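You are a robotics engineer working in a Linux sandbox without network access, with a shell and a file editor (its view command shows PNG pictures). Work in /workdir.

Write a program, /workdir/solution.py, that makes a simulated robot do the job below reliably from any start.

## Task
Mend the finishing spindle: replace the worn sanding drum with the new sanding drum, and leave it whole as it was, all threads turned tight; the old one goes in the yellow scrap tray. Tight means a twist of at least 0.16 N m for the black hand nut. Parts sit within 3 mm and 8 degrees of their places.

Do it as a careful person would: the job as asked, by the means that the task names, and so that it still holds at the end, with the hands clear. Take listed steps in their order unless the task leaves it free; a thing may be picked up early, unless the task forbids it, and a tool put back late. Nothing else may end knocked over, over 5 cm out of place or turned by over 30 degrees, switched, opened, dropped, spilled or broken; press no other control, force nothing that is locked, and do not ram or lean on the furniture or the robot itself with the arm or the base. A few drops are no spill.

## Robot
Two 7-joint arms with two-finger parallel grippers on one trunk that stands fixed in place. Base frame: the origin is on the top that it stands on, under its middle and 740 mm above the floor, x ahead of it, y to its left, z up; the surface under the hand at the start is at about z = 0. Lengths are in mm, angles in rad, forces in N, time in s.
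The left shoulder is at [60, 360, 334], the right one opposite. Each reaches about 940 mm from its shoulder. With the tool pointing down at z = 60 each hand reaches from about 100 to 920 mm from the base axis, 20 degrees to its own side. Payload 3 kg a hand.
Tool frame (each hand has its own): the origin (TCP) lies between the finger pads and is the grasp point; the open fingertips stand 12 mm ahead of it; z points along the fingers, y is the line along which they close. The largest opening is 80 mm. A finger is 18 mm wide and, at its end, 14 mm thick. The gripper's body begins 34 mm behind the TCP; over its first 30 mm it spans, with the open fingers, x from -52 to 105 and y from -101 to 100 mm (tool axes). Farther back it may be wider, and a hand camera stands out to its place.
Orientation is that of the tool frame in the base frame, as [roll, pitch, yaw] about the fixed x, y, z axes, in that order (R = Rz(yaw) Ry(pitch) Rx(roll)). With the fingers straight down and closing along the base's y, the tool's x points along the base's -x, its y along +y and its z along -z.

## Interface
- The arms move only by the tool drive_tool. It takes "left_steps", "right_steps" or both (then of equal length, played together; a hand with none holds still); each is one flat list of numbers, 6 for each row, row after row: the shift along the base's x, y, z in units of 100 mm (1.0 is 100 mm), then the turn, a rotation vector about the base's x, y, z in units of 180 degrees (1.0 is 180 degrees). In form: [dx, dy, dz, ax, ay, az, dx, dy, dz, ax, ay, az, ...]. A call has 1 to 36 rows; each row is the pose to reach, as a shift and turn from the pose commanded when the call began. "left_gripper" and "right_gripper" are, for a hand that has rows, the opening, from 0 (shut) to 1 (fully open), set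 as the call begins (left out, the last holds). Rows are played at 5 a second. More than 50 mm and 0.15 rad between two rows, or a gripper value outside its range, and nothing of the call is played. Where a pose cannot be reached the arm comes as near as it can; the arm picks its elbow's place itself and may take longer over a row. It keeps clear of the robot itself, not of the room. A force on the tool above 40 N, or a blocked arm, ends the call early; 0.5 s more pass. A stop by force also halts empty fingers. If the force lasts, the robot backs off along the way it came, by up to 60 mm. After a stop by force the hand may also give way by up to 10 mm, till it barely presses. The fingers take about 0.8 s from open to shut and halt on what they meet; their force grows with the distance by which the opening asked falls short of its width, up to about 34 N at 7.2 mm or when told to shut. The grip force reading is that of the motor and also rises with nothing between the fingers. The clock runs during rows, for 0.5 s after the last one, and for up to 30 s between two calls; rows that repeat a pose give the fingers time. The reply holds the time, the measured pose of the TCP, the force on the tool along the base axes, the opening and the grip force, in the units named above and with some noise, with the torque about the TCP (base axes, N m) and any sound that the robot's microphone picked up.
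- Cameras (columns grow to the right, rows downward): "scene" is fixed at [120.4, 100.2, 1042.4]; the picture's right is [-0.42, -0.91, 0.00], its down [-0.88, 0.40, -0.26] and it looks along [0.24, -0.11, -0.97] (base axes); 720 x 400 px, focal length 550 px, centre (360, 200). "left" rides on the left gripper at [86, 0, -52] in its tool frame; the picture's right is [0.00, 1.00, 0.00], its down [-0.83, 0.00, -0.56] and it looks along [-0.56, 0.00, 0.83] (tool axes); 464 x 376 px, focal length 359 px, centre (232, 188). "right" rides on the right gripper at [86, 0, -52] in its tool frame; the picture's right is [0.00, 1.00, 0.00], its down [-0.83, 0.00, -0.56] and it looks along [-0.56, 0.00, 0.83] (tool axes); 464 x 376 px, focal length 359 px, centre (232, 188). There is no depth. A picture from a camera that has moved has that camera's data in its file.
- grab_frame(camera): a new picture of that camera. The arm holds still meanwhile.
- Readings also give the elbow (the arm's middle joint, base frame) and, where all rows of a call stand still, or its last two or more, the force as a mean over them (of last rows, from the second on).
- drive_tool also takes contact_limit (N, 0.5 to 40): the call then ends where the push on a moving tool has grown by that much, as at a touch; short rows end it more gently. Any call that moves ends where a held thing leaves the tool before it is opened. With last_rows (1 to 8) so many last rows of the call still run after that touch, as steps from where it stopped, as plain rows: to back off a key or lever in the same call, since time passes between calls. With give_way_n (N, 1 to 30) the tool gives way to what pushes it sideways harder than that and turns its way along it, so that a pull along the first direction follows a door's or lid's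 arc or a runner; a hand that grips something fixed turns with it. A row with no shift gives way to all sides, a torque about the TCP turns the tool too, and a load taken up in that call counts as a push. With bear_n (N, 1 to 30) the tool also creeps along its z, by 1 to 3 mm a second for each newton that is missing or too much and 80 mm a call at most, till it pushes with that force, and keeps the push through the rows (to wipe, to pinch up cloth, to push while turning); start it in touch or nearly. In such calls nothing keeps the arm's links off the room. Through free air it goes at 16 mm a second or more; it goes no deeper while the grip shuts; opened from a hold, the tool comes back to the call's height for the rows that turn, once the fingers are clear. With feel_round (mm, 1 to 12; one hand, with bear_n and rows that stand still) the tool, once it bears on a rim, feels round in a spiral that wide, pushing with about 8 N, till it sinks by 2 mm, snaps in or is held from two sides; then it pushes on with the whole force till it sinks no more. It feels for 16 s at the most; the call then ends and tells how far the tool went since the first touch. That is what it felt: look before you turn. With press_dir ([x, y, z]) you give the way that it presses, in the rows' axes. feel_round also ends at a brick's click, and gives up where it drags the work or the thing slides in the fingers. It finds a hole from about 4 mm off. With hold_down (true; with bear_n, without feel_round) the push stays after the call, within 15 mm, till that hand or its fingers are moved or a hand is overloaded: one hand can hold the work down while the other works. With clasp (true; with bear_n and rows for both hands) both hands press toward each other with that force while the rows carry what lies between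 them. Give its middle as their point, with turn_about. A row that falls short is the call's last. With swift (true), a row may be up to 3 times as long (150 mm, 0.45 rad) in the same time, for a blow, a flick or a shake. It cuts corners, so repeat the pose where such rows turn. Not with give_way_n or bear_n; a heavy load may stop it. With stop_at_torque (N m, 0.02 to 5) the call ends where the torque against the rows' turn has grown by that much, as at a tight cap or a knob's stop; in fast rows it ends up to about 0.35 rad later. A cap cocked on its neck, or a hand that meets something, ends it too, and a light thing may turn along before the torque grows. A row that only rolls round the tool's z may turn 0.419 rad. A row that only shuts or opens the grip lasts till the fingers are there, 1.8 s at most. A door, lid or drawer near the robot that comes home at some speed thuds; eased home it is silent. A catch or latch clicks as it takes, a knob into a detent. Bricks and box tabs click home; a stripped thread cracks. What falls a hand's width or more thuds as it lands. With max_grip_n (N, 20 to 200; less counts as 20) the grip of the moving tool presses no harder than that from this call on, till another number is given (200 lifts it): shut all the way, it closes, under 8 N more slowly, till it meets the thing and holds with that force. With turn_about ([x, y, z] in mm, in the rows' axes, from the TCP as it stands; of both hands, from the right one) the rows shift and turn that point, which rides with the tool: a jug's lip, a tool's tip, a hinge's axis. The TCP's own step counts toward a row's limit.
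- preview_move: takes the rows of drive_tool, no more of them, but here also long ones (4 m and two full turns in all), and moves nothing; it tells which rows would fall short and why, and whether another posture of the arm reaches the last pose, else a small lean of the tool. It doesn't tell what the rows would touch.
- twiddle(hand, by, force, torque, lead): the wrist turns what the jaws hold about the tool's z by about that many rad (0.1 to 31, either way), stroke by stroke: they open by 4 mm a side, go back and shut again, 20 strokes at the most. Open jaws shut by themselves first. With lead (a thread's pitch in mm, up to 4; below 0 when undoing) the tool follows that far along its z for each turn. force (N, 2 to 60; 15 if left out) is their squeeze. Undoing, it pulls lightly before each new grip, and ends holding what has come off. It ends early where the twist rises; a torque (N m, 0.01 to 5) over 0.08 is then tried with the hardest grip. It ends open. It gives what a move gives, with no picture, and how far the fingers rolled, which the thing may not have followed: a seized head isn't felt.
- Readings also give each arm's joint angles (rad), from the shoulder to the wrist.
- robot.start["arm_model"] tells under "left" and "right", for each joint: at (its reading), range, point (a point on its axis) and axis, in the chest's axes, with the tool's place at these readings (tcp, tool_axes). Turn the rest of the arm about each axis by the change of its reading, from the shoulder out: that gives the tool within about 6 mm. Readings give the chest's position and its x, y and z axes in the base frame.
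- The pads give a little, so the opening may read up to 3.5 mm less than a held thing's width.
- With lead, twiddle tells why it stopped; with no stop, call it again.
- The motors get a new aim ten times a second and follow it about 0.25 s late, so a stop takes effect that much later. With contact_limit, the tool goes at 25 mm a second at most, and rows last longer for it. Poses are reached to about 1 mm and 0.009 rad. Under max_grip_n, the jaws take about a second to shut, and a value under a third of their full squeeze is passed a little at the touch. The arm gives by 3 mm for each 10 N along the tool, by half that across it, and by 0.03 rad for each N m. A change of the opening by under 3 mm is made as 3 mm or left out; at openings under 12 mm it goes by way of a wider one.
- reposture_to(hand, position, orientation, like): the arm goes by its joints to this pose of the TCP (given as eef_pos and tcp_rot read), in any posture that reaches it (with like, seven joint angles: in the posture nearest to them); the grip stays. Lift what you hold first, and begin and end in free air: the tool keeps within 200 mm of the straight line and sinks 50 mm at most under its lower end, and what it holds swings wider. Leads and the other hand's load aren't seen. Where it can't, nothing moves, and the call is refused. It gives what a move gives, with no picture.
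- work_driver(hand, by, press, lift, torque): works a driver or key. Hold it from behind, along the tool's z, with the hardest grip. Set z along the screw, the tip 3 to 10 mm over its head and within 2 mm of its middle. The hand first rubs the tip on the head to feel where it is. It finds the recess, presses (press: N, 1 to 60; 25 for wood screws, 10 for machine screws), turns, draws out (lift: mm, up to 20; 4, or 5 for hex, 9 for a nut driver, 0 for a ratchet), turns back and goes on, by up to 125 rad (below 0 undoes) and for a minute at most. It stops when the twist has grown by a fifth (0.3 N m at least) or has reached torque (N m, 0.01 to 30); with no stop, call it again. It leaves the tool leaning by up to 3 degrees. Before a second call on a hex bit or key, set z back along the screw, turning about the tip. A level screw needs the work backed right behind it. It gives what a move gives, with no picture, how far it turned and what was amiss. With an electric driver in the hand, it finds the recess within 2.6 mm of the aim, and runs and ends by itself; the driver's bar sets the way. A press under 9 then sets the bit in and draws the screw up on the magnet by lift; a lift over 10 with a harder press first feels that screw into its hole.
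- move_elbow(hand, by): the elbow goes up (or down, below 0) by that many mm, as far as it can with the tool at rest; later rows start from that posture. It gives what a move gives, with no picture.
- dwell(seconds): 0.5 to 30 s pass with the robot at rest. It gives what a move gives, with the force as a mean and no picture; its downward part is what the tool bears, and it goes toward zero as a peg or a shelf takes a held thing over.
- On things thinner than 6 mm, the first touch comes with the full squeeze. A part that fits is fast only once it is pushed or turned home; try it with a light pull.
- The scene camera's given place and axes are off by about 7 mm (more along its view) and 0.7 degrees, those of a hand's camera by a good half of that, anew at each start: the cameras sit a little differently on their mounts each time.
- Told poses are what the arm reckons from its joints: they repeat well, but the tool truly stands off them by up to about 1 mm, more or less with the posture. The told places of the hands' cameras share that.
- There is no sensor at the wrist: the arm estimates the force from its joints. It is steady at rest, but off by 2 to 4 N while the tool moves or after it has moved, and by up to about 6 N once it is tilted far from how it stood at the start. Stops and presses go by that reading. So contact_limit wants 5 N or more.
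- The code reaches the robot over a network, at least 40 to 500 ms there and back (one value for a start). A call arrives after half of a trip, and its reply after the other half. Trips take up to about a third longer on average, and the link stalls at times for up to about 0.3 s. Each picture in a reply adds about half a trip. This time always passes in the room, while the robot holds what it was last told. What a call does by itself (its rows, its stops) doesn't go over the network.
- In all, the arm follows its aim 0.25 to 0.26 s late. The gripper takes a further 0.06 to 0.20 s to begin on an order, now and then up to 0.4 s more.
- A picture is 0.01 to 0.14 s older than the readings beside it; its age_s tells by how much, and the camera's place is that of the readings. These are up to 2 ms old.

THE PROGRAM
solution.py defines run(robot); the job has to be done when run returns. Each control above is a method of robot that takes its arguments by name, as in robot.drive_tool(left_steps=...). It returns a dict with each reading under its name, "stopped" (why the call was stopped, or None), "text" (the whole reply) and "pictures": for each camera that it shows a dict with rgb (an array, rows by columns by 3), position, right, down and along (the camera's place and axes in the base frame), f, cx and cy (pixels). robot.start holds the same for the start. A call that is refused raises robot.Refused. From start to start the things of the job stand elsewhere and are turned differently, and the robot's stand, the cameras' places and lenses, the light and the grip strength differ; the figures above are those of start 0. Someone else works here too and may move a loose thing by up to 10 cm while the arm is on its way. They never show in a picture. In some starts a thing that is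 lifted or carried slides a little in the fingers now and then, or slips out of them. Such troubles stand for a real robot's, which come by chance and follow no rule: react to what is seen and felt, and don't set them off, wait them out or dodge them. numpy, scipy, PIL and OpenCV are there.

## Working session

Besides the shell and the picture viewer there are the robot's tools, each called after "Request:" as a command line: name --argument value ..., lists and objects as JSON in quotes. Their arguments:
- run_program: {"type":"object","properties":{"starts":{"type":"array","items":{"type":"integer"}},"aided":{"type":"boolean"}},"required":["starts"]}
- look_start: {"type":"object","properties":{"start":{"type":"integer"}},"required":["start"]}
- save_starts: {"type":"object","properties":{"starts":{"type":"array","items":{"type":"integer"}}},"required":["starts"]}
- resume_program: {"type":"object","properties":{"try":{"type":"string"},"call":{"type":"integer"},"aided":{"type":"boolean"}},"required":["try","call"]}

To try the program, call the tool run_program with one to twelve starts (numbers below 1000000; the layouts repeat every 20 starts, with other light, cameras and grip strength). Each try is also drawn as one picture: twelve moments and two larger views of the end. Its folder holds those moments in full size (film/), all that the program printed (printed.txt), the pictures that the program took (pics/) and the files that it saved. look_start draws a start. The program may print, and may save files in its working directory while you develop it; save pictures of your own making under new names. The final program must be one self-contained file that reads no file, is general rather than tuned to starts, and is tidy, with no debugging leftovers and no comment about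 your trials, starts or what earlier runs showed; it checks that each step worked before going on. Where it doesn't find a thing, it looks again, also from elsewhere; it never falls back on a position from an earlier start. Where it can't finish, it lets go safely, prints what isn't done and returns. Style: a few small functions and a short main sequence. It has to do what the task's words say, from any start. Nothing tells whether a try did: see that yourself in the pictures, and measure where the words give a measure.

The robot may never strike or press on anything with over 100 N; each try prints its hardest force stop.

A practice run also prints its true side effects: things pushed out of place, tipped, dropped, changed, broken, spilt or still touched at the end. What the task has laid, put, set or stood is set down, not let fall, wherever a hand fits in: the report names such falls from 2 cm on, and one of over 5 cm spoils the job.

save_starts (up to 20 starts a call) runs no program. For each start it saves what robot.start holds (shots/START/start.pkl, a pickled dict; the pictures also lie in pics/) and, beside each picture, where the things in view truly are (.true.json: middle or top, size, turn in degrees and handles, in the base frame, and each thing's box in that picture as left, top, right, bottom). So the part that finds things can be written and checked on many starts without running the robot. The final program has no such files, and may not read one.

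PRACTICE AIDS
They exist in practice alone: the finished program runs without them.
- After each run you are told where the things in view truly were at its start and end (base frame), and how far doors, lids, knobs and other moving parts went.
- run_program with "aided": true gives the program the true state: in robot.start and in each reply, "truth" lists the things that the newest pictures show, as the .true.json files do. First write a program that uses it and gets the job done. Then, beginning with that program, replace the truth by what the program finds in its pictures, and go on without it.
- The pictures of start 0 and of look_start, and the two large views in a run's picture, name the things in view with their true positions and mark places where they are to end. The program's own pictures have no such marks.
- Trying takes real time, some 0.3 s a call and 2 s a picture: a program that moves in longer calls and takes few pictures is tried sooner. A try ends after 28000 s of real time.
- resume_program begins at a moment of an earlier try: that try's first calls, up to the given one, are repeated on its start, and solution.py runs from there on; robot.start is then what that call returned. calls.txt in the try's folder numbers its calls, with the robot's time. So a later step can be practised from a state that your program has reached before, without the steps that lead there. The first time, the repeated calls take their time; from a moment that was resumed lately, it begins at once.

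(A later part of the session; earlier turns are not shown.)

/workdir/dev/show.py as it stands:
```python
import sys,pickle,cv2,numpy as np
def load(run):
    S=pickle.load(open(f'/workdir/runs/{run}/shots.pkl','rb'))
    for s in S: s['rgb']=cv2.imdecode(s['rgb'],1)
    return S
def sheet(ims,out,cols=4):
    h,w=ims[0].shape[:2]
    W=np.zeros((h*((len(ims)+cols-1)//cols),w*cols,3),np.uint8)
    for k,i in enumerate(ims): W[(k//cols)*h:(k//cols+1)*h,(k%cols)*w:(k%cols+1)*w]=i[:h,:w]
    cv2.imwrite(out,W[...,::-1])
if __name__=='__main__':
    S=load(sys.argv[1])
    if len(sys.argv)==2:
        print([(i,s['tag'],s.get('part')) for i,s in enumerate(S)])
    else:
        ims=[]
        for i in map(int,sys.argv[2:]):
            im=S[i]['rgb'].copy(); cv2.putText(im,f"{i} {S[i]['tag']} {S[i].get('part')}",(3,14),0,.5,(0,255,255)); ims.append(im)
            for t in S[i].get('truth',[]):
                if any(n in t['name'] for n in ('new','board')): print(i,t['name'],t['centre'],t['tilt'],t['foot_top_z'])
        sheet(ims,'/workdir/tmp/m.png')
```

```bash
cd /workdir; ls; ls dev runs; cat dev/base.py; cat dev/a2.py
```

```text
dev
pics
runs
shots
solution.py
start0
tmp
dev:
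a1.py
a2.py
base.py
col.py
dims.py
ds.py
e1.py
e10.py
e2.py
e3.py
e4.py
e5.py
e6.py
e7.py
e8.py
e9.py
ev.py
ev2.py
ev3.py
kin.py
mk.sh
mont.py
ov.py
show.py
t1.py
t2.py
v1.py
vis.py

runs:
002_start1
003_start0
004_start0
005_start0
006_start0
007_start0
008_start0
009_start0
010_start0
011_start0
012_start0
013_start0
014_start1
014_start14
014_start15
015_start15
016_start15
017_start15
018_start15
019_start15
020_start15
021_start10
021_start2
021_start3
021_start4
021_start5
021_start6
021_start7
021_start8
022_start0
import numpy as np, pickle
from scipy.spatial.transform import Rotation as Rot
np.set_printoptions(precision=2,suppress=True,linewidth=200)

def tool(head,dip):
    h,a=np.radians([head,dip])
    z=np.array([np.cos(h)*np.cos(a),np.sin(h)*np.cos(a),-np.sin(a)])
    x=np.array([np.cos(h)*np.sin(a),np.sin(h)*np.sin(a),np.cos(a)])
    return np.c_[x,np.cross(z,x),z]
def down(yaw=0): return tool(180+yaw,90)

class Arm:
    def __init__(s,robot,name):
        s.robot,s.name=robot,name; s.take(robot.start)
    def take(s,r):
        s.r=r; n=s.name
        s.p=np.array(r[n+'_eef_pos'],float); s.R=Rot.from_euler('xyz',r[n+'_tcp_rot']).as_matrix()
        s.F=np.array(r[n+'_wrist_force']); s.T=np.array(r[n+'_torque']); s.w=r[n+'_grip_width']; s.gf=r[n+'_grip_force']; s.q=np.array(r[n+'_joint angles'])
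        return r
    def log(s,tag):
        t=s.r['text']; extra=[l for l in t.split('\n') if not l.startswith(('left_','right_','chest','time','left joints','right joints'))]
        print(f"[{tag}] t={s.r['time']} {s.name} p={s.p} z={s.R[:,2]} F={s.F} T={s.T} w={s.w} gf={s.gf} q={s.q} stop={s.r['stopped']} {extra}")
    def rows(s,rows,grip=None,tag='',**kw):
        if grip is not None: kw[s.name+'_gripper']=grip/80
        s.take(s.robot.drive_tool(**{s.name+'_steps':[float(v) for v in np.ravel(rows)]},**kw)); s.log(tag)
        return s.r
    def go(s,p=None,R=None,step=35,grip=None,tag='',hold=1,**kw):
        d=(s.p if p is None else np.array(p,float))-s.p
        R=s.R if R is None else R
        z0,z1=s.R[:,2],R[:,2]
        ax=np.cross(z0,z1); sw=ax/max(np.linalg.norm(ax),1e-9)*np.arctan2(np.linalg.norm(ax),z0@z1)
        M=(Rot.from_rotvec(sw).as_matrix()@s.R).T@R
        tw=np.arctan2(M[1,0],M[0,0])
        m=s.robot.start['arm_model'][s.name]; sg=np.sign(np.dot(m['axis'][6],m['tool_axes'][2]))
        if abs(tw)>1:
            tw=min((tw,tw-np.sign(tw)*2*np.pi),key=lambda t:abs(s.q[6]+sg*t+0.6))
        n=int(max(1,np.ceil(np.linalg.norm(d)/step),np.ceil(np.hypot(np.linalg.norm(sw),tw)/0.14)))
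        rows=[]
        for i in range(n+hold):
            f=min(1,(i+1)/n)
            rows.append(np.r_[d*f/100,(Rot.from_rotvec(sw*f)*Rot.from_rotvec(z0*tw*f)).as_rotvec()/np.pi])
        if len(rows)>36:
            p1=s.p+d; s.rows(rows[:30],grip,tag,**kw); return s.go(p1,R,step,grip,tag,hold,**kw)
        return s.rows(rows,grip,tag,**kw)
    def by(s,d,**kw): return s.go(s.p+np.array(d),**kw)
    def grip(s,w,n=5,**kw): return s.rows(np.zeros((n,6)),w,'grip',**kw)
    def snap(s,name,cam=None):
        cam=cam or s.name
        r=s.robot.grab_frame(camera=cam); r['pose']=(s.p,s.R,s.w)
        pickle.dump(r,open(name+'.pkl','wb'))
        return r['pictures'][cam]
    def repose(s,p,R,like=None):
        kw={} if like is None else {'like':list(like)}
        s.take(s.robot.reposture_to(hand=s.name,position=[float(v) for v in p],orientation=[float(v) for v in Rot.from_matrix(R).as_euler('xyz')],**kw)); s.log('repose')
    def call(s,name,**kw):
        s.take(getattr(s.robot,name)(**kw)); s.log(name); return s.r
def truth(r,names=('drum','nut','flange','wheel','spacer')):
    for t in r.get('truth',[]):
        if any(n in t['name'] for n in names): print('    T',{k:v for k,v in t.items() if k not in('box','size')})
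import json
N={'nut':'black hand nut','flange':'steel flange','wheel':'polishing brush wheel','spacer':'brass spacer','worn':'worn sanding drum','new':'new sanding drum','tray':'yellow scrap tray'}
H={'nut':20,'flange':8,'wheel':36,'spacer':14,'worn':34,'new':34}
W={'nut':38,'flange':40,'wheel':42,'spacer':28,'worn':55,'new':55}
TOP={'nut':19,'flange':13.5,'wheel':39,'spacer':14,'worn':30,'new':30}
SIDE={'spacer':16.5,'worn':28,'new':28}
SEAT={'nut':131,'flange':122,'wheel':86,'spacer':72,'worn':38,'new':38}
RS=tool(-100,38); BACK=np.array([np.cos(np.radians(80)),np.sin(np.radians(80)),0]); UP=np.array([0,0,1.])
SHOTS=[]; LOG=[]; say=print
def print(*a): LOG.append(' '.join(str(x) for x in a))
def run(robot):
    try: job(robot)
    except SystemExit: print('GAVE UP')
    finally:
        open('log.txt','w').write('\n'.join(LOG)+'\n'); say([l[:40] for l in LOG if l[:3].isupper() and l[:3].isalpha()][:8])
        import cv2
        for s in SHOTS: s['rgb']=cv2.imencode('.png',s['rgb'])[1]
        pickle.dump(SHOTS,open('shots.pkl','wb'))
def job(robot):
    L,Rr=Arm(robot,'left'),Arm(robot,'right')
    def quiet(a):
        def log(tag):
            ex=[l for l in a.r['text'].split('\n') if not l.startswith(('left_','right_','chest','time','left joints','right joints','fingers rolled','strokes')) and 'changed by as much' not in l]
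            if ex: print('   !',a.r['time'],a.name,tag,a.p,str(ex)[:200])
        a.log=log
    quiet(L);quiet(Rr)
    def see(a,tag,part=None):
        r=robot.grab_frame(camera=a.name); c=dict(r['pictures'][a.name]); c.update(tag=tag,part=part,arm=a.name,p=a.p,R=a.R,w=a.w,truth=r['truth']); SHOTS.append(c)
        T={k:t for t in r['truth'] for k in N if N[k]==t['name']}
        if part:
            t=T.get(part)
            if tag not in('hover','gripped') or t is None: print(a.r['time'],tag,part,'w',a.w,'gf',a.gf,'rel',None if t is None else (np.array(t['centre'])-a.p,t['tilt'],t['centre']))
        return T
    def scene(tag):
        r=robot.grab_frame(camera='scene'); c=dict(r['pictures']['scene']); c.update(tag=tag,part=None,arm='scene',truth=r['truth']); SHOTS.append(c)
        T={k:t for t in r['truth'] for k in N if N[k]==t['name']}
        print('  scene',tag,{k:(t['centre'],t['tilt']) for k,t in T.items()}); return T
    def lost(a,k):
        print('LOST',k,a.p,a.w); a.grip(80); a.go(np.r_[a.p[:2],330],down()); a.call('dwell',seconds=2); T=see(a,'lost',k); T.update(scene('lost'))
        if k not in T or 25<T[k]['tilt']<155 or T[k]['centre'][2]>45: raise SystemExit
        return foot(T[k],k)
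    class Lost(Exception): pass
    def carry(a,k,at,side,do,yaw=0,spindle=False):
        for i in range(3):
            try: take(a,k,at,side,yaw,spindle); do(); return
            except Lost: at=lost(a,k); spindle=False
    def foot(t,k): return np.array(t['centre'])-UP*H[k]/2
    def move(a,p,R=None,**kw):
        a.go(p,R,**kw)
        if a.w<10 or 'left' in str(a.r['stopped']).replace('left hand',''): raise Lost
        if np.linalg.norm(a.p-p)>3 and not a.r['stopped']: print('   short',a.name,p,a.p,a.q)
        if np.linalg.norm(a.p-p)>15: raise SystemExit
    def exact(a,p,R):
        a.go(p,R)
        if np.linalg.norm(a.p-p)>.5:a.go(p,R)
    def travel(a,p,R,z=180,**kw):
        if np.linalg.norm((a.p-p)[:2])>60 or np.linalg.norm(Rot.from_matrix(R@a.R.T).as_rotvec())>.3:
            if a.p[2]<z-3: move(a,np.r_[a.p[:2],z])
            move(a,np.r_[p[:2],max(z,p[2])],R)
        move(a,p,R,**kw)
    def off(k,side): return UP*SIDE[k]+3*BACK if side else UP*TOP[k]
    def take(a,k,at,side,yaw=0,spindle=False):
        R=RS if side else down(yaw)
        for tr in range(3):
            g=at+off(k,side); op=min(80,W[k]+20)
            h=g+(BACK*55+UP*35 if spindle else BACK*20+UP*40) if side else g+UP*50
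            travel(a,h,R,grip=op); T=see(a,'hover',k)
            if k not in T:
                move(a,np.r_[a.p[:2],220]); T=see(a,'search',k)
                if k not in T: raise SystemExit
            f=foot(T[k],k)
            if np.linalg.norm(f-at)>12: print('MOVED',k,at,f); at=f; spindle=spindle and np.linalg.norm((f-S)[:2])<5; continue
            at=f; g=at+off(k,side)
            if side and spindle: move(a,g+BACK*45+UP*5,R)
            a.go(g,R,step=8,contact_limit=8)
            if a.r['stopped']:
                print('BLOCKED',k,a.p,g); a.by(UP*30); continue
            exact(a,g,R); a.grip(0,n=1,max_grip_n=30); see(a,'gripped',k)
            if abs(a.w-W[k])>4: print('MISSED'); a.grip(op); a.by(UP*50); continue
            if k=='nut' and spindle:
                for i in range(6):
                    if a.call('twiddle',hand=a.name,by=-20,force=20,torque=0.8,lead=-1.5)['stopped']: break
            a.go(np.r_[a.p[:2],(150 if spindle else at[2]+30)+off(k,side)[2]],step=10)
            T=see(a,'lifted',k)
            if abs(a.w-W[k])>4: 
                raise Lost
            return
        raise SystemExit
    def put(a,k,at,side,yaw=0):
        R=RS if side else down(yaw)
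        g=at+off(k,side); travel(a,g+UP*12,R,z=max(a.p[2],100) if abs(a.p[1]-S[1])<60 or (a.p[1]-S[1])*(g[1]-S[1])>0 else 185); see(a,'before put',k)
        if abs(a.w-W[k])>4: raise Lost
        a.by(-UP*22,step=3,contact_limit=6); print('   touch at',(a.p-g))
        if a.w<10: raise Lost
        a.grip(min(80,W[k]+20),n=1); a.by(UP*45); see(a,'put',k)
    def thread(a,k,side):
        R=RS if side else down()
        g=S+UP*150+off(k,side); travel(a,g,R,z=g[2]); exact(a,g,R); T=see(a,'above',k)
        if abs(a.w-W[k])>4: raise Lost
        d=(np.array(T[k]['centre'])-S)*[1,1,0]
        if np.linalg.norm(d)>1.2: exact(a,a.p-d,R)
        z=(140 if k=='nut' else SEAT[k])+off(k,side)[2]
        xy=a.p[:2].copy()
        for i in range(5):
            F0=a.F; a.go(np.r_[xy,z-8],R,step=5,contact_limit=7); print('   seat at',a.p[2]-z,a.p[:2]-xy,F0,a.F); see(a,'seated',k)
            if a.w<10: raise Lost
            if a.p[2]-z<3: break
            print('STUCK',k)
        else: raise SystemExit
        if k=='nut':
            for i in range(6):
                if a.call('twiddle',hand=a.name,by=20,force=20,torque=0.3,lead=1.5)['stopped']: break
        a.grip(min(80,W[k]+20),n=1)
        if side: a.by(BACK*55+UP*10,step=15); a.by(UP*25)
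        else: a.by(UP*50)
        see(a,'on',k)
    def away(a):
        s=1 if a is L else -1
        move(a,np.r_[a.p[:2],max(a.p[2],200)]); move(a,np.array([400,s*250+S[1],330]),down()); move(a,np.array([380,s*600,380]),down(s*20))
    move(L,np.array([380,600,380]),down(20))
    move(Rr,np.array([380,50,380]),tool(180,62)); T=see(Rr,'survey')
    S=np.array(T['nut']['centre'])*[1,1,0]
    move(Rr,S+[60,-150,330],down()); see(Rr,'survey2')
    new=foot(T['new'],'new') if 'new' in T else [foot(t,'new') for t in robot.start['truth'] if t['name']==N['new']][0]
    tray=S+[55,-175,16]
    spot={'wheel':np.array([S[0]-114,np.clip(170,S[1],S[1]+222),12]),'flange':S+[-25,150,12],'nut':S+[-25,225,12],'spacer':S+[45,105,12],'worn':S+[45,180,12],'new':S+[45,180,12]}
    for y,z in ((0,260),(60,200),(-100,200)): move(Rr,S+UP*z,down(y)); see(Rr,'cal')
    for k in ('nut','flange','wheel'):
        carry(Rr,k,S+UP*SEAT[k],0,lambda:put(Rr,k,spot[k],0),spindle=True)
    away(Rr); scene('mid')
    move(L,S+[30,150,330],down())
    for y,z in ((0,260),(60,200),(-100,200)): move(L,S+UP*z,down(y)); see(L,'cal')
    move(L,S+BACK*90+UP*190,RS); see(L,'cal')
    for k in ('spacer','worn'):
        carry(L,k,S+UP*SEAT[k],1,lambda:(move(L,L.p+BACK*70),put(L,k,spot[k],1)),spindle=True)
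    def scrap():
        travel(L,tray+UP*170+[35,0,0],down(),z=185); T=see(L,'tray','tray'); put(L,'worn',np.r_[T['tray']['centre'][:2],16],0)
    carry(L,'worn',spot['worn'],0,scrap)
    carry(L,'new',new,0,lambda:put(L,'new',spot['new'],0),yaw=-70)
    for k in ('new','spacer'):
        carry(L,k,spot[k],1,lambda:thread(L,k,1))
    away(L); scene('mid')
    move(Rr,S+[0,-100,330],down())
    for k in ('wheel','flange','nut'):
        carry(Rr,k,spot[k],0,lambda:thread(Rr,k,0))
    away(Rr); scene('end'); print('DONE')
```

```bash
cd /workdir; cat dev/vis.py; cat dev/ev.py; cat dev/ev2.py; cat dev/ev3.py; cat dev/ds.py
```

```text
import itertools
from collections import namedtuple

import cv2
import numpy as np
from scipy.spatial.transform import Rotation

UP = np.array([0.0, 0.0, 1.0])
BOARD_Z, PLATE_Z, TIP_Z = 12, 20, 142
Shape = namedtuple("Shape", "tiers bore corners")
SHAPES = {
    "nut": Shape([(19, 0, 20, "dark")], 4.9, 8),
    "flange": Shape([(20, 0, 8, "steel")], 7.3, 0),
    "wheel": Shape([(47.5, 0, 26, "dark"), (21, 26, 36, "wood")], 7.3, 0),
    "spacer": Shape([(14, 0, 14, "gold")], 7.3, 0),
    "worn": Shape([(27.3, 0, 34, "dark")], 7.3, 0),
    "new": Shape([(27.3, 0, 34, "dark")], 7.3, 0),
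    "tip": Shape([(4.5, -1, 0, "steel")], 0, 0),
}
COLOURS = {
    "dark": lambda light, red, yellow: (light < -0.5) & (yellow < -0.06) & (red < 0.15),
    "steel": lambda light, red, yellow: (light > -0.6) & (yellow < -0.1),
    "gold": lambda light, red, yellow: (yellow > 0.25) | (light > 0.25) & (yellow > -0.13),
    "wood": lambda light, red, yellow: (red > 0.06) & (yellow > 0.04) & (red < 0.4),
    "red": lambda light, red, yellow: red > 0.4,
}


def grid(*axes):
    return np.stack(np.meshgrid(*axes, indexing="ij"), -1).reshape(-1, len(axes))


def span(reach, step):
    return np.arange(-reach, reach + step / 2, step)


def spokes(count, turn=0.0):
    angle = turn + np.arange(count) * 2 * np.pi / count
    return np.c_[np.cos(angle), np.sin(angle), np.zeros(count)]


class View:
    def __init__(self, picture, place, axes, tint=0.0):
        self.place, self.axes = place, axes
        self.f, self.centre = picture["f"], np.array([picture["cx"], picture["cy"]]) - 0.5
        r, g, b = cv2.split(np.log(cv2.GaussianBlur(np.float32(picture["rgb"]), (0, 0), 0.9) + 6))
        self.image = np.float32(np.dstack([(r + g + b) / 3, r - g, g - b]) - tint)

    def pixels(self, points):
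        seen = (points - self.place) @ self.axes.T
        return self.centre + self.f * seen[..., :2] / np.maximum(seen[..., 2:], 1)

    def colours(self, points):
        where = np.float32(self.pixels(points)).reshape(-1, points.shape[-2], 2)
        parts = [cv2.remap(self.image, where[i:i + 30000], None, cv2.INTER_LINEAR, borderValue=(np.nan,) * 3)
                 for i in range(0, len(where), 30000)]
        return np.concatenate(parts).reshape(points.shape)

    def share(self, points, colour):
        return COLOURS[colour](*np.moveaxis(self.colours(points), -1, 0)).mean(-1)

    def contrast(self, points, across):
        step = self.colours(points + across) - self.colours(points - across)
        return np.nan_to_num(np.linalg.norm(step * [1, 1.5, 1.5], axis=-1))


def finger_edges(opening):
    points, outward = [], []
    for side in (-1, 1):
        for t in np.linspace(0, 1, 8):
            points += [[9, side * (opening / 2 + 3.5 + 4.5 * t), 12], [9, side * (opening / 2 + PADW), 10.5 * t - 0.5]]
            outward += [[0, 0, 1.5], [0, side, 0]]
    return np.array(points) + PADO, np.array(outward)
PADW=9.0; PADO=np.array([-1.5,0,-1.2])

def fit_camera(view, opening):
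    """view in tool frame"""
    points, outward = finger_edges(opening)
    pivot = points.mean(0)
    around = np.cross(view.axes[2], points - pivot)
    best = np.zeros(4)
    for reach, step, roll, gap in ((12, 1, 0, 0.9), (1.6, 0.4, 1.6, 0.5), (0.4, 0.1, 0.4, 0.35)):
        tries = best + grid(*[span(reach, step)] * 3, span(roll, 2 * step))
        moved = points - tries[:, None, :3] - np.radians(tries[:, 3:, None]) * around
        rise = np.nan_to_num(view.colours(moved + gap * outward) - view.colours(moved - gap * outward))
        score = np.tanh(2 * gap * rise[..., 0]).mean(1)
        best = tries[score.argmax()]
    turn = Rotation.from_rotvec(np.radians(best[3]) * view.axes[2])
    quality = (rise[score.argmax(), :, 0] > 0.15).mean()
    return pivot + turn.apply(view.place + best[:3] - pivot), turn.apply(view.axes), quality


def rim(shape, radius, turn):
    out = spokes(32, turn + np.pi / 32)
    if not shape.corners:
        return radius * out, out
    normal = spokes(shape.corners, turn + np.pi / shape.corners).repeat(32 // shape.corners, 0)
    return radius * np.cos(np.pi / shape.corners) * out / (out * normal).sum(1, keepdims=True), normal


def silhouette(view, feet, ring, out, low, high):
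    points = feet[:, None] + ring
    wall_in_view = ((view.place - points) * out).sum(-1, keepdims=True) > 0
    return points + np.where(wall_in_view, low, high) * UP


def likeness(view, shape, feet, slack):
    score, inner = 1.0, shape.bore
    for radius, low, high, colour in shape.tiers[::-1]:
        face = np.vstack([spokes(12, t) * (inner + t * (radius - inner)) for t in (0.35, 0.7)])
        score, inner = score * view.share(feet[:, None] + face + high * UP, colour), radius + 12
    radius, low, high, _ = shape.tiers[0]
    out = spokes(24)
    edge = silhouette(view, feet, out * radius * (0.95 if shape.corners else 1), out, low, high)
    return score * np.tanh(5 * view.contrast(edge, slack * out)).mean(1)


def sharpness(view, shape, feet, turn, gap):
    score = 0.0
    for radius, low, high, _ in shape.tiers:
        ring, out = rim(shape, radius, turn)
        for edge in (feet[:, None] + ring + high * UP, silhouette(view, feet, ring, out, low, high)):
            score += np.sqrt(view.contrast(edge, gap * out) + 0.05).mean(1)
    if shape.bore:
        ring, out = rim(shape, shape.bore, turn)
        score += np.sqrt(view.contrast(feet[:, None] + ring + high * UP, gap * out) + 0.05).mean(1)
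    return score


def refine(view, shape, foot, reach=4):
    turns = np.radians(np.arange(0, 360 / shape.corners, 5)) if shape.corners else [0.0]
    pixel = np.linalg.norm(foot + shape.tiers[-1][2] * UP - view.place) / view.f
    for reach, step in ((reach, 0.5), (0.6, 0.1)):
        feet = foot + grid(span(reach, step), span(reach, step), [0])
        scores = np.array([sharpness(view, shape, feet, turn, 1.5 * pixel) for turn in turns])
        i, j = np.unravel_index(scores.argmax(), scores.shape)
        foot, turns = feet[j], [turns[i]]
    return foot
import sys; sys.path.insert(0,'/workdir/dev')
from ds import *
import vis
from vis import *
from collections import defaultdict
MP=np.array([86.,0,-52]); MA=np.array([[0,1,0],[-.827,0,-.5623],[-.5623,0,.827]])
def cal(S,arm,ws=None):
    L=[s for s in S if s['arm']==arm and s['tag'] in('survey','survey2','cal','hover','put','on') and s['w']>40]
    if ws: L=[s for s in L if ws[0]<s['w']<ws[1]]
    else: L=[s for s in L if 57<s['w']<59.3] or [s for s in L if 73<s['w']<76.5]
    m=dict(L[0]); m['rgb']=np.max([s['rgb'] for s in L if abs(s['w']-L[0]['w'])<.25][:3],0)
    return fit_camera(View(m,MP,MA),L[0]['w'])
def tint(S,arm,c,Sp):
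    s=[s for s in S if s['arm']==arm and s['tag'] in('survey','cal')][0]
    g=np.array([[x,y,12] for x in range(-130,131,10) for y in range(-250,251,10) if abs(x)>85 or y>100])+Sp
    return np.nanmedian(mk(s,c,0).colours(g[None])[0],0)
def mk(s,c,t):
    v=View(s,s['p']+s['R']@c[0],c[1]@s['R'].T,t)
    tool=View(s,c[0],c[1]); (u0,v0),(u1,v1)=tool.pixels(np.array([[9,-s['w']/2+2.5,13.5],[9,s['w']/2-2.5,13.5]])).astype(int)
    v.image[v0:,:max(u0,0)]=v.image[v1:,u1:]=np.nan
    return v
RUNS=[r for r in runs() if r[:3]>'013']
_c={}
def get(r):
    if r not in _c: _c[r]=load(r)
    return _c[r]
if __name__=='__main__':
    for r in RUNS:
        S=get(r)
        for arm,a,b in(('right',(79,81),(57,59.3)),('left',(79,81),(46,49))):
            x,y=cal(S,arm,a),cal(S,arm,b); print(r,arm,x[0],y[0]-x[0],MA@(y[0]-x[0]),x[2],y[2])
import sys; sys.path.insert(0,'/workdir/dev')
from ev import *
rng=np.random.default_rng(0)
def cases():
    for r in RUNS:
        S=get(r); Sp=spindle(S)
        for arm in('right','left'):
            c=cal(S,arm,(79,81)); t=tint(S,arm,c,Sp); n=0
            for s in S:
                if s['arm']!=arm: continue
                T=tr(s); k=s['part']; side='side' if s['R'][2,2]>-.9 else 'top'
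                if s['tag']=='hover' and k in T and T[k]['tilt']<3 and np.linalg.norm((T[k]['centre']-s['p'])[:2])<70:
                    f=np.array(T[k]['centre'])-UP*HH[k]/2; on=f[2]>30
                    yield (arm,k,side,'shaft' if on else 'board'),r,s,mk(s,c,t),k,f
                    if on and k!='nut': yield (arm,'tip',side,k),r,s,mk(s,c,t),'tip',Sp+UP*142
                if s['tag']=='on' and k!='nut': yield (arm,'tip',side,'on '+k),r,s,mk(s,c,t),'tip',Sp+UP*142
                if s['tag']=='cal':
                    n+=1; k='nut' if arm=='right' else 'tip'
                    yield (arm,k,side,f'cal{n}'),r,s,mk(s,c,t),k,Sp+UP*(131 if k=='nut' else 142)
if __name__=='__main__':
    D=defaultdict(list)
    for key,r,s,v,k,f in cases():
        e=refine(v,SHAPES[k],f+np.r_[rng.uniform(-2,2,2),0])-f
        h=s['R'][:,1]; fw=np.cross(h,UP)
        D[key].append([e@fw,e@h,likeness(v,SHAPES[k],(f+e)[None],2.)[0]])
    for k,v in sorted(D.items()):
        v=np.array(v); print(f'{str(k):45}',len(v),'mean',v[:,:2].mean(0),'sd',v[:,:2].std(0),'max',np.abs(v[:,:2]-np.median(v[:,:2],0)).max(0),'like',v[:,2].min().round(2))
import sys; sys.path.insert(0,'/workdir/dev')
from ev2 import *
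A=[];b=[];K=[]
for key,r,s,v,k,f in cases():
    if key[1]=='tip' and 'flange' in key[3]: continue
    e=refine(v,SHAPES[k],f)-f; fw=np.cross(s['R'][:,1],UP)
    d=f+SHAPES[k].tiers[-1][2]*UP-v.place
    J=lambda u:(u-d*u[2]/d[2])@fw
    rng_=np.linalg.norm(d); dn=np.cross(s['R'][:,1],d/rng_)
    A.append([J(s['R'][:,0]),J(s['R'][:,2]),J(dn)*(rng_-100)/57.3]); b.append(-e@fw); K.append(key)
A=np.array(A);b=np.array(b)
for n in(2,3):
    x=np.linalg.lstsq(A[:,:n],b,rcond=None)[0]; res=A[:,:n]@x-b; print(x,res.std())
    if n==2: print({k[1]+' '+k[2]+' '+k[3]:round(float(np.mean([r for r,kk in zip(res,K) if kk==k])),2) for k in sorted(set(K))})
import sys,glob,pickle,cv2,numpy as np,os
sys.path.insert(0,'/workdir/dev')
from show import load,sheet
np.set_printoptions(precision=2,suppress=True,linewidth=200)
N={'nut':'black hand nut','flange':'steel flange','wheel':'polishing brush wheel','spacer':'brass spacer','worn':'worn sanding drum','new':'new sanding drum','tray':'yellow scrap tray','stand':'spindle stand','board':'spindle board'}
HH={'nut':20,'flange':8,'wheel':36,'spacer':14,'worn':34,'new':34}
def runs(pat='*'): return sorted(os.path.basename(os.path.dirname(p)) for p in glob.glob(f'/workdir/runs/{pat}/shots.pkl'))
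def tr(s): return {k:t for t in s.get('truth') or [] for k in N if N[k]==t['name']}
def spindle(S):
    return np.array(tr(S[0])['nut']['centre'])*[1,1,0]
def proj(s,P):
    d=np.asarray(P,float)-s['position']; z=d@np.array(s['along'])
    return np.stack([s['cx']+s['f']*(d@np.array(s['right']))/z,s['cy']+s['f']*(d@np.array(s['down']))/z],-1)
```

```bash
cd /workdir; cat dev/show.py dev/mont.py dev/ov.py dev/dims.py dev/kin.py; cat dev/mk.sh; ls runs/021_start2 runs/021_start2/pics | head -30; cat runs/021_start6/log.txt | head -80
```

```text
import sys,pickle,cv2,numpy as np
def load(run):
    S=pickle.load(open(f'/workdir/runs/{run}/shots.pkl','rb'))
    for s in S: s['rgb']=cv2.imdecode(s['rgb'],1)
    return S
def sheet(ims,out,cols=4):
    h,w=ims[0].shape[:2]
    W=np.zeros((h*((len(ims)+cols-1)//cols),w*cols,3),np.uint8)
    for k,i in enumerate(ims): W[(k//cols)*h:(k//cols+1)*h,(k%cols)*w:(k%cols+1)*w]=i[:h,:w]
    cv2.imwrite(out,W[...,::-1])
if __name__=='__main__':
    S=load(sys.argv[1])
    if len(sys.argv)==2:
        print([(i,s['tag'],s.get('part')) for i,s in enumerate(S)])
    else:
        ims=[]
        for i in map(int,sys.argv[2:]):
            im=S[i]['rgb'].copy(); cv2.putText(im,f"{i} {S[i]['tag']} {S[i].get('part')}",(3,14),0,.5,(0,255,255)); ims.append(im)
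            for t in S[i].get('truth',[]):
                if any(n in t['name'] for n in ('new','board')): print(i,t['name'],t['centre'],t['tilt'],t['foot_top_z'])
        sheet(ims,'/workdir/tmp/m.png')
import sys
from PIL import Image
# usage: mont.py out cols scale files...
out,cols,sc=sys.argv[1],int(sys.argv[2]),float(sys.argv[3])
ims=[Image.open(f).convert('RGB') for f in sys.argv[4:]]
ims=[i.resize((int(i.width*sc),int(i.height*sc)),Image.LANCZOS) for i in ims]
w=max(i.width for i in ims);h=max(i.height for i in ims)
W=Image.new('RGB',(w*cols,h*((len(ims)+cols-1)//cols)))
for k,i in enumerate(ims): W.paste(i,((k%cols)*w,(k//cols)*h))
W.save(out)
import sys; sys.path.insert(0,'/workdir/dev')
from ev2 import *
def overlay(s,v,k,f,half,size=300,extra=()):
    sh=SHAPES[k]; c=v.pixels(f+sh.tiers[-1][2]*UP); z=size/2/half
    M=np.array([[z,0,size/2-z*c[0]],[0,z,size/2-z*c[1]]])
    im=cv2.warpAffine((255*(s['rgb']/255.)**.75).astype(np.uint8),M,(size,size),flags=cv2.INTER_CUBIC)
    P=[f+spokes(32)*r+h*UP for r,l,h,_ in sh.tiers]+[silhouette(v,f[None],spokes(32)*r,spokes(32),l,h)[0] for r,l,h,_ in sh.tiers]+[f+spokes(16)*sh.bore+sh.tiers[-1][2]*UP]
    for u in v.pixels(np.vstack(P)): cv2.circle(im,tuple((M@np.r_[u,1]).round().astype(int).tolist()),1,(255,0,0),-1)
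    for u in extra: cv2.circle(im,tuple((M@np.r_[v.pixels(u),1]).round().astype(int).tolist()),2,(0,255,0),-1)
    return im
if __name__=='__main__':
    ims=[];seen=defaultdict(int)
    for key,r,s,v,k,f in cases():
        if r in('021_start3',) and not(k=='tip' and 'flange' in key[3]) and key[3] not in('cal1','cal3','on wheel','on spacer','cal4'):
            g=refine(v,SHAPES[k],f); im=overlay(s,v,k,g,{'tip':40,'wheel':140,'worn':100,'new':100}.get(k,65),extra=[f+SHAPES[k].tiers[-1][2]*UP])
            cv2.putText(im,' '.join(key[1:]),(3,14),0,.5,(0,255,255)); ims.append(im)
    sheet(ims,'/workdir/tmp/m.png',6)
import sys; sys.path.insert(0,'/workdir/dev')
from ev2 import *
# single circle, free x,y,r
def circle(v,c,r0,dr=1.2,reach=2.5):
    px=np.linalg.norm(c-v.place)/v.f; out=spokes(48); best=np.r_[c[:2],r0]
    for a,b,st in((reach,dr,.3),(.3,.3,.05)):
        X=best+grid(span(a,st),span(a,st),span(b,st))
        P=np.c_[X[:,:2],np.full(len(X),c[2])][:,None]+X[:,2,None,None]*out
        best=X[np.sqrt(v.contrast(P,px*out)+.05).mean(1).argmax()]
    return best
D=defaultdict(list)
for key,r,s,v,k,f in cases():
    if key[1]=='tip' and 'flange' in key[3] or k=='nut': continue
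    rr,lo,h,_=SHAPES[k].tiers[-1]; c=f+h*UP; fw=np.cross(s['R'][:,1],UP)
    for nm,r0 in(('out',4 if k=='tip' else rr),('bore',6.8)):
        if nm=='bore' and(k=='tip' or key[3]=='shaft'): continue
        x=circle(v,c,r0,.6 if k=='tip' else 1.2); D[key[1:]+(nm,)].append([np.linalg.norm(c-v.place),x[2],(x[:2]-c[:2])@fw[:2]])
    if k in('flange','spacer'):
        pass
for k,v in sorted(D.items()): v=np.array(v); print(f'{str(k):45}',np.median(v,0),v.std(0)[1:])
# flange / spacer / drum seen from afar
for k in('flange','spacer','new'):
    o=[]
    for r in RUNS:
        S=get(r); Sp=spindle(S)
        for arm in('left','right'):
            c=cal(S,arm,(79,81))
            for s in S:
                T=tr(s)
                if s['arm']==arm and s['tag']!='gripped' and k in T and T[k]['tilt']<2 and T[k]['centre'][2]<35:
                    v=mk(s,c,0); p=np.array(T[k]['centre'])+UP*HH[k]/2; u=v.pixels(p)
                    if 70<u[0]<400 and 60<u[1]<225: o.append([np.linalg.norm(p-v.place),circle(v,p,SHAPES[k].tiers[0][0],1.5,3.6)[2]])
    o=np.array(o); print(k,[(a,int(((o[:,0]>a)&(o[:,0]<b)).sum()),np.median(o[(o[:,0]>a)&(o[:,0]<b),1]).round(2).item()) for a,b in((100,150),(150,200),(200,260),(260,500))])
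import numpy as np, pickle
from scipy.spatial.transform import Rotation as Rot
from scipy.optimize import least_squares
S=pickle.load(open('/workdir/shots/0/start.pkl','rb'))
def fk(hand,q,S=S):
    m=S['arm_model'][hand]
    R=np.eye(3);t=np.zeros(3);pts=[]
    for p,a,q0,qi in zip(m['point'],m['axis'],m['at'],q):
        p=np.array(p);a=np.array(a)/np.linalg.norm(a)
        pts.append(R@p+t)
        Ri=Rot.from_rotvec(a*(qi-q0)).as_matrix()
        t=t+R@(p-Ri@p);R=R@Ri
    c=np.array([0,0,334.])
    return R@np.array(m['tcp'])+t+c, R@np.array(m['tool_axes']).T, np.array(pts)+c
def tool(head,dip):
    """fingers point toward heading (deg), dip below horizontal; camera on top"""
    h,a=np.radians([head,dip])
    z=np.array([np.cos(h)*np.cos(a),np.sin(h)*np.cos(a),-np.sin(a)])
    x=np.array([np.cos(h)*np.sin(a),np.sin(h)*np.sin(a),np.cos(a)])
    return np.c_[x,np.cross(z,x),z]
def ik(hand,p,R,q0,w=0.0):
    rg=np.array(S['arm_model'][hand]['range'])
    mid=rg.mean(1);half=(rg[:,1]-rg[:,0])/2
    def f(q):
        P,Rr,_=fk(hand,q)
        return np.r_[(P-p),300*Rot.from_matrix(Rr@R.T).as_rotvec(),w*((q-mid)/half)**4]
    r=least_squares(f,np.clip(q0,rg[:,0]+1e-3,rg[:,1]-1e-3),bounds=(rg[:,0],rg[:,1]),max_nfev=60)
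    return r.x,np.linalg.norm(r.fun[:6]),np.min(np.minimum(r.x-rg[:,0],rg[:,1]-r.x))
cat dev/base.py dev/a1.py | sed 's/raise SystemExit/raise KeyboardInterrupt/; s/    try: job(robot)/    try: job(robot)\n    except KeyboardInterrupt: print("GAVE UP")/' > solution.py
runs/021_start2:
calls.txt
film
film.png
log.txt
pics
printed.txt
shots.pkl
solution.py

runs/021_start2/pics:
000_left.json
000_left.png
000_right.json
000_right.png
000_scene.json
000_scene.png
004_right.json
004_right.png
006_right.json
006_right.png
008_right.json
008_right.png
011_right.json
011_right.png
014_right.json
014_right.png
018_right.json
018_right.png
023_right.json
   ! 209.4 right twiddle [370.  -40.8 164.7] ['stopped: it has come off its thread and is still held']
210.6 lifted nut w 37.1 gf 27.7 rel (array([-0.3,  0.6, -9.8]), 2, [370.0, -40.0, 160.0])
221.1 before put nut w 37.1 gf 28.2 rel (array([ -0.4,   0.1, -10. ]), 2, [345.0, 185.0, 33.0])
   touch at [1.2 0.  1. ]
225.4 put nut w 58.1 gf 0.0 rel (array([  1. ,  -0.4, -54.6]), 0, [346.0, 185.0, 22.0])
237.9 lifted flange w 39.4 gf 28.4 rel (array([ 0.2,  0.6, -9.4]), 0, [370.0, -40.0, 154.0])
241.8 before put flange w 39.4 gf 28.3 rel (array([ 0.2,  0.1, -9.4]), 0, [345.0, 110.0, 29.0])
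   touch at [-0.1  0.5 -0.3]
246.5 put flange w 60.5 gf 0.1 rel (array([  0. ,   1.4, -54.2]), 0, [345.0, 111.0, 16.0])
259.6 lifted wheel w 41.5 gf 27.7 rel (array([  0.4,   0.6, -20.5]), 0, [370.0, -40.0, 169.0])
263.7 before put wheel w 41.5 gf 27.9 rel (array([ -0.3,   0.3, -20.7]), 0, [256.0, 170.0, 42.0])
   touch at [ 0.6  0.7 -0.3]
268.3 put wheel w 62.6 gf 0.0 rel (array([  0.1,   0.1, -65.6]), 0, [256.0, 170.0, 30.0])
  scene mid {'new': ([248.0, -217.0, 29.0], 0), 'spacer': ([370.0, -40.0, 79.0], 0), 'wheel': ([256.0, 170.0, 30.0], 0), 'flange': ([345.0, 111.0, 16.0], 0), 'nut': ([346.0, 185.0, 22.0], 0), 'worn': ([370.0, -40.0, 55.0], 0)}
306.7 lifted spacer w 26.5 gf 26.6 rel (array([-0.2, -3.3, -9.6]), 0, [371.0, -40.0, 157.0])
309.8 before put spacer w 26.5 gf 26.4 rel (array([-0.6, -3.5, -9.3]), 0, [415.0, 64.0, 31.0])
   touch at [-0.52 -0.85  0.  ]
314.1 put spacer w 47.6 gf 0.1 rel (array([ -0.2,  -3.2, -54.8]), 0, [415.0, 64.0, 19.0])
329.8 lifted worn w 51.3 gf 27.1 rel (array([ -0.5,  -3.2, -10.3]), 0, [370.0, -40.0, 167.0])
334.5 before put worn w 51.3 gf 27.5 rel (array([ -0.1,  -3.1, -11.2]), 0, [415.0, 140.0, 41.0])
   touch at [0.28 0.05 0.  ]
338.9 put worn w 75.5 gf 0.0 rel (array([ -0.5,  -3.1, -56.1]), 0, [415.0, 140.0, 29.0])
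353.7 lifted worn w 52.7 gf 26.4 rel (array([  0.7,   0.3, -13.4]), 0, [415.0, 140.0, 59.0])
359.7 tray tray w 52.7 gf 26.9 rel (array([ -34.8,   -0.3, -160.7]), 0, [425.0, -215.0, 25.0])
361.6 before put worn w 52.7 gf 27.2 rel (array([  0.8,  -0.1, -13. ]), 1, [426.0, -215.0, 45.0])
   touch at [-0.1  0.1 -0.1]
366.2 put worn w 74.5 gf 0.0 rel (array([  0.4,  -0.4, -58.2]), 0, [426.0, -215.0, 33.0])
380.7 lifted new w 52.4 gf 26.8 rel (array([  0.3,  -0.3, -13.6]), 0, [248.0, -217.0, 58.0])
387.4 before put new w 52.4 gf 27.0 rel (array([  0.9,   0.5, -12.7]), 1, [415.0, 140.0, 42.0])
   touch at [-0.6  0.2 -0.1]
391.9 put new w 75.5 gf 0.0 rel (array([  0.4,   0.5, -58.2]), 0, [415.0, 140.0, 29.0])
405.6 lifted new w 51.3 gf 27.6 rel (array([  0.1,  -3.2, -11. ]), 0, [416.0, 140.0, 59.0])
411.6 above new w 51.3 gf 27.7 rel (array([ -0.7,  -2.9, -10.3]), 0, [370.0, -40.0, 168.0])
   seat at -0.5999999999999943 [0. 0.] [-0.5 -2.9 -3.5] [-2.3 -1.5 -0.4]
417.5 seated new w 51.3 gf 27.8 rel (array([  0.3,  -2.9, -10.4]), 0, [371.0, -40.0, 55.0])
421.6 on new w 75.5 gf 0.0 rel (array([ -9.4, -57. , -45.8]), 0, [371.0, -40.0, 55.0])
433.9 lifted spacer w 25.5 gf 24.5 rel (array([ 0. , -4.2, -9.1]), 1, [416.0, 63.0, 50.0])
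440.5 above spacer w 25.5 gf 24.1 rel (array([-0.4, -3.6, -9. ]), 1, [370.0, -41.0, 158.0])
   seat at 52.400000000000006 [0.2 0.8] [-0.4 -3.7 -1.7] [-0.2 -2.7 -2.7]
442.8 seated spacer w 25.5 gf 24.2 rel (array([-0.6, -4.4, -8.9]), 2, [370.0, -41.0, 132.0])
STUCK spacer
   seat at -1.2999999999999972 [0.  0.1] [-0.2 -2.7 -2.7] [-0.6 -2.4 -2.1]
446.4 seated spacer w 25.5 gf 24.4 rel (array([-0.4, -3.7, -8.2]), 0, [370.0, -41.0, 79.0])
450.4 on spacer w 47.6 gf 0.0 rel (array([ -9.5, -57.8, -42.5]), 0, [370.0, -41.0, 79.0])
  scene mid {'new': ([371.0, -40.0, 55.0], 0), 'spacer': ([370.0, -41.0, 79.0], 0), 'wheel': ([256.0, 170.0, 30.0], 0), 'flange': ([345.0, 111.0, 16.0], 0), 'nut': ([346.0, 185.0, 22.0], 0), 'worn': ([426.0, -215.0, 33.0], 0)}
   ! 474.5 right  [255.6 169.8  80.4] ['stopped in row 4 (right hand): the held thing left the tool; the commanded pose is now the measured one']
474.5 lifted wheel w 32.6 gf 0.1 rel (array([ -3.6,   4.2, -50.4]), 0, [252.0, 174.0, 30.0])
LOST wheel [255.6 169.8  80.4] 32.6
482.0 lost wheel w 79.6 gf 0.0 rel (array([  -3.4,    4.6, -299.9]), 0, [252.0, 174.0, 30.0])
  scene lost {'new': ([371.0, -40.0, 55.0], 0), 'spacer': ([370.0, -41.0, 79.0], 0), 'wheel': ([252.0, 174.0, 30.0], 0), 'flange': ([345.0, 111.0, 16.0], 0), 'nut': ([346.0, 185.0, 22.0], 0), 'worn': ([426.0, -215.0, 33.0], 0)}
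493.0 lifted wheel w 41.5 gf 27.4 rel (array([  0. ,   0.3, -21.1]), 0, [252.0, 174.0, 59.0])
500.3 above wheel w 41.5 gf 27.4 rel (array([  1. ,   0. , -21.4]), 0, [371.0, -40.0, 167.0])
   seat at 0.09999999999999432 [ 0.2 -0.1] [0.8 0.6 0.3] [ 1.  -1.   0.4]
504.2 seated wheel w 41.5 gf 27.5 rel (array([ -0.2,   0.1, -21.1]), 0, [370.0, -40.0, 104.0])
506.6 on wheel w 62.2 gf 0.1 rel (array([  0.8,  -0.1, -71.4]), 0, [370.0, -40.0, 104.0])
519.7 lifted flange w 39.4 gf 28.5 rel (array([-0.2, -0.1, -8.7]), 0, [345.0, 110.0, 47.0])
525.5 above flange w 39.4 gf 28.4 rel (array([-0.1,  0.8, -9.3]), 0, [370.0, -39.0, 154.0])
   seat at -1.0 [-0.2 -0.2] [ 0.1 -0.1  0.1] [ 0.9 -1.4  1.8]
528.0 seated flange w 39.4 gf 28.0 rel (array([ 0.1,  0. , -8.5]), 0, [370.0, -40.0, 126.0])
530.7 on flange w 60.5 gf 0.1 rel (array([  1.2,  -0.2, -58.8]), 0, [370.0, -40.0, 126.0])
542.9 lifted nut w 37.1 gf 27.6 rel (array([ 0. ,  0.3, -8.8]), 1, [346.0, 185.0, 52.0])
549.1 above nut w 37.1 gf 27.4 rel (array([ 0. , -0.4, -9.2]), 0, [370.0, -40.0, 160.0])
   seat at -0.30000000000001137 [ 0.5 -0.7] [-0.3  0.6  0. ] [0.6 0.6 1.8]
550.8 seated nut w 37.1 gf 27.4 rel (array([-0.5,  0.3, -8.7]), 0, [370.0, -40.0, 150.0])
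   ! 718.1 right twiddle [370.2 -40.4 147.4] ['stopped: the twist at the wrist rose to the torque asked for']
720.2 on nut w 56.4 gf 0.1 rel (array([  0.2,   0.4, -56.6]), 0, [370.0, -40.0, 141.0])
  scene end {'new': ([371.0, -40.0, 55.0], 0), 'spacer': ([370.0, -41.0, 79.0], 0), 'wheel': ([370.0, -40.0, 104.0], 0), 'flange': ([370.0, -40.0, 126.0], 0), 'nut': ([370.0, -40.0, 141.0], 0), 'worn': ([426.0, -215.0, 33.0], 0)}
DONE
```

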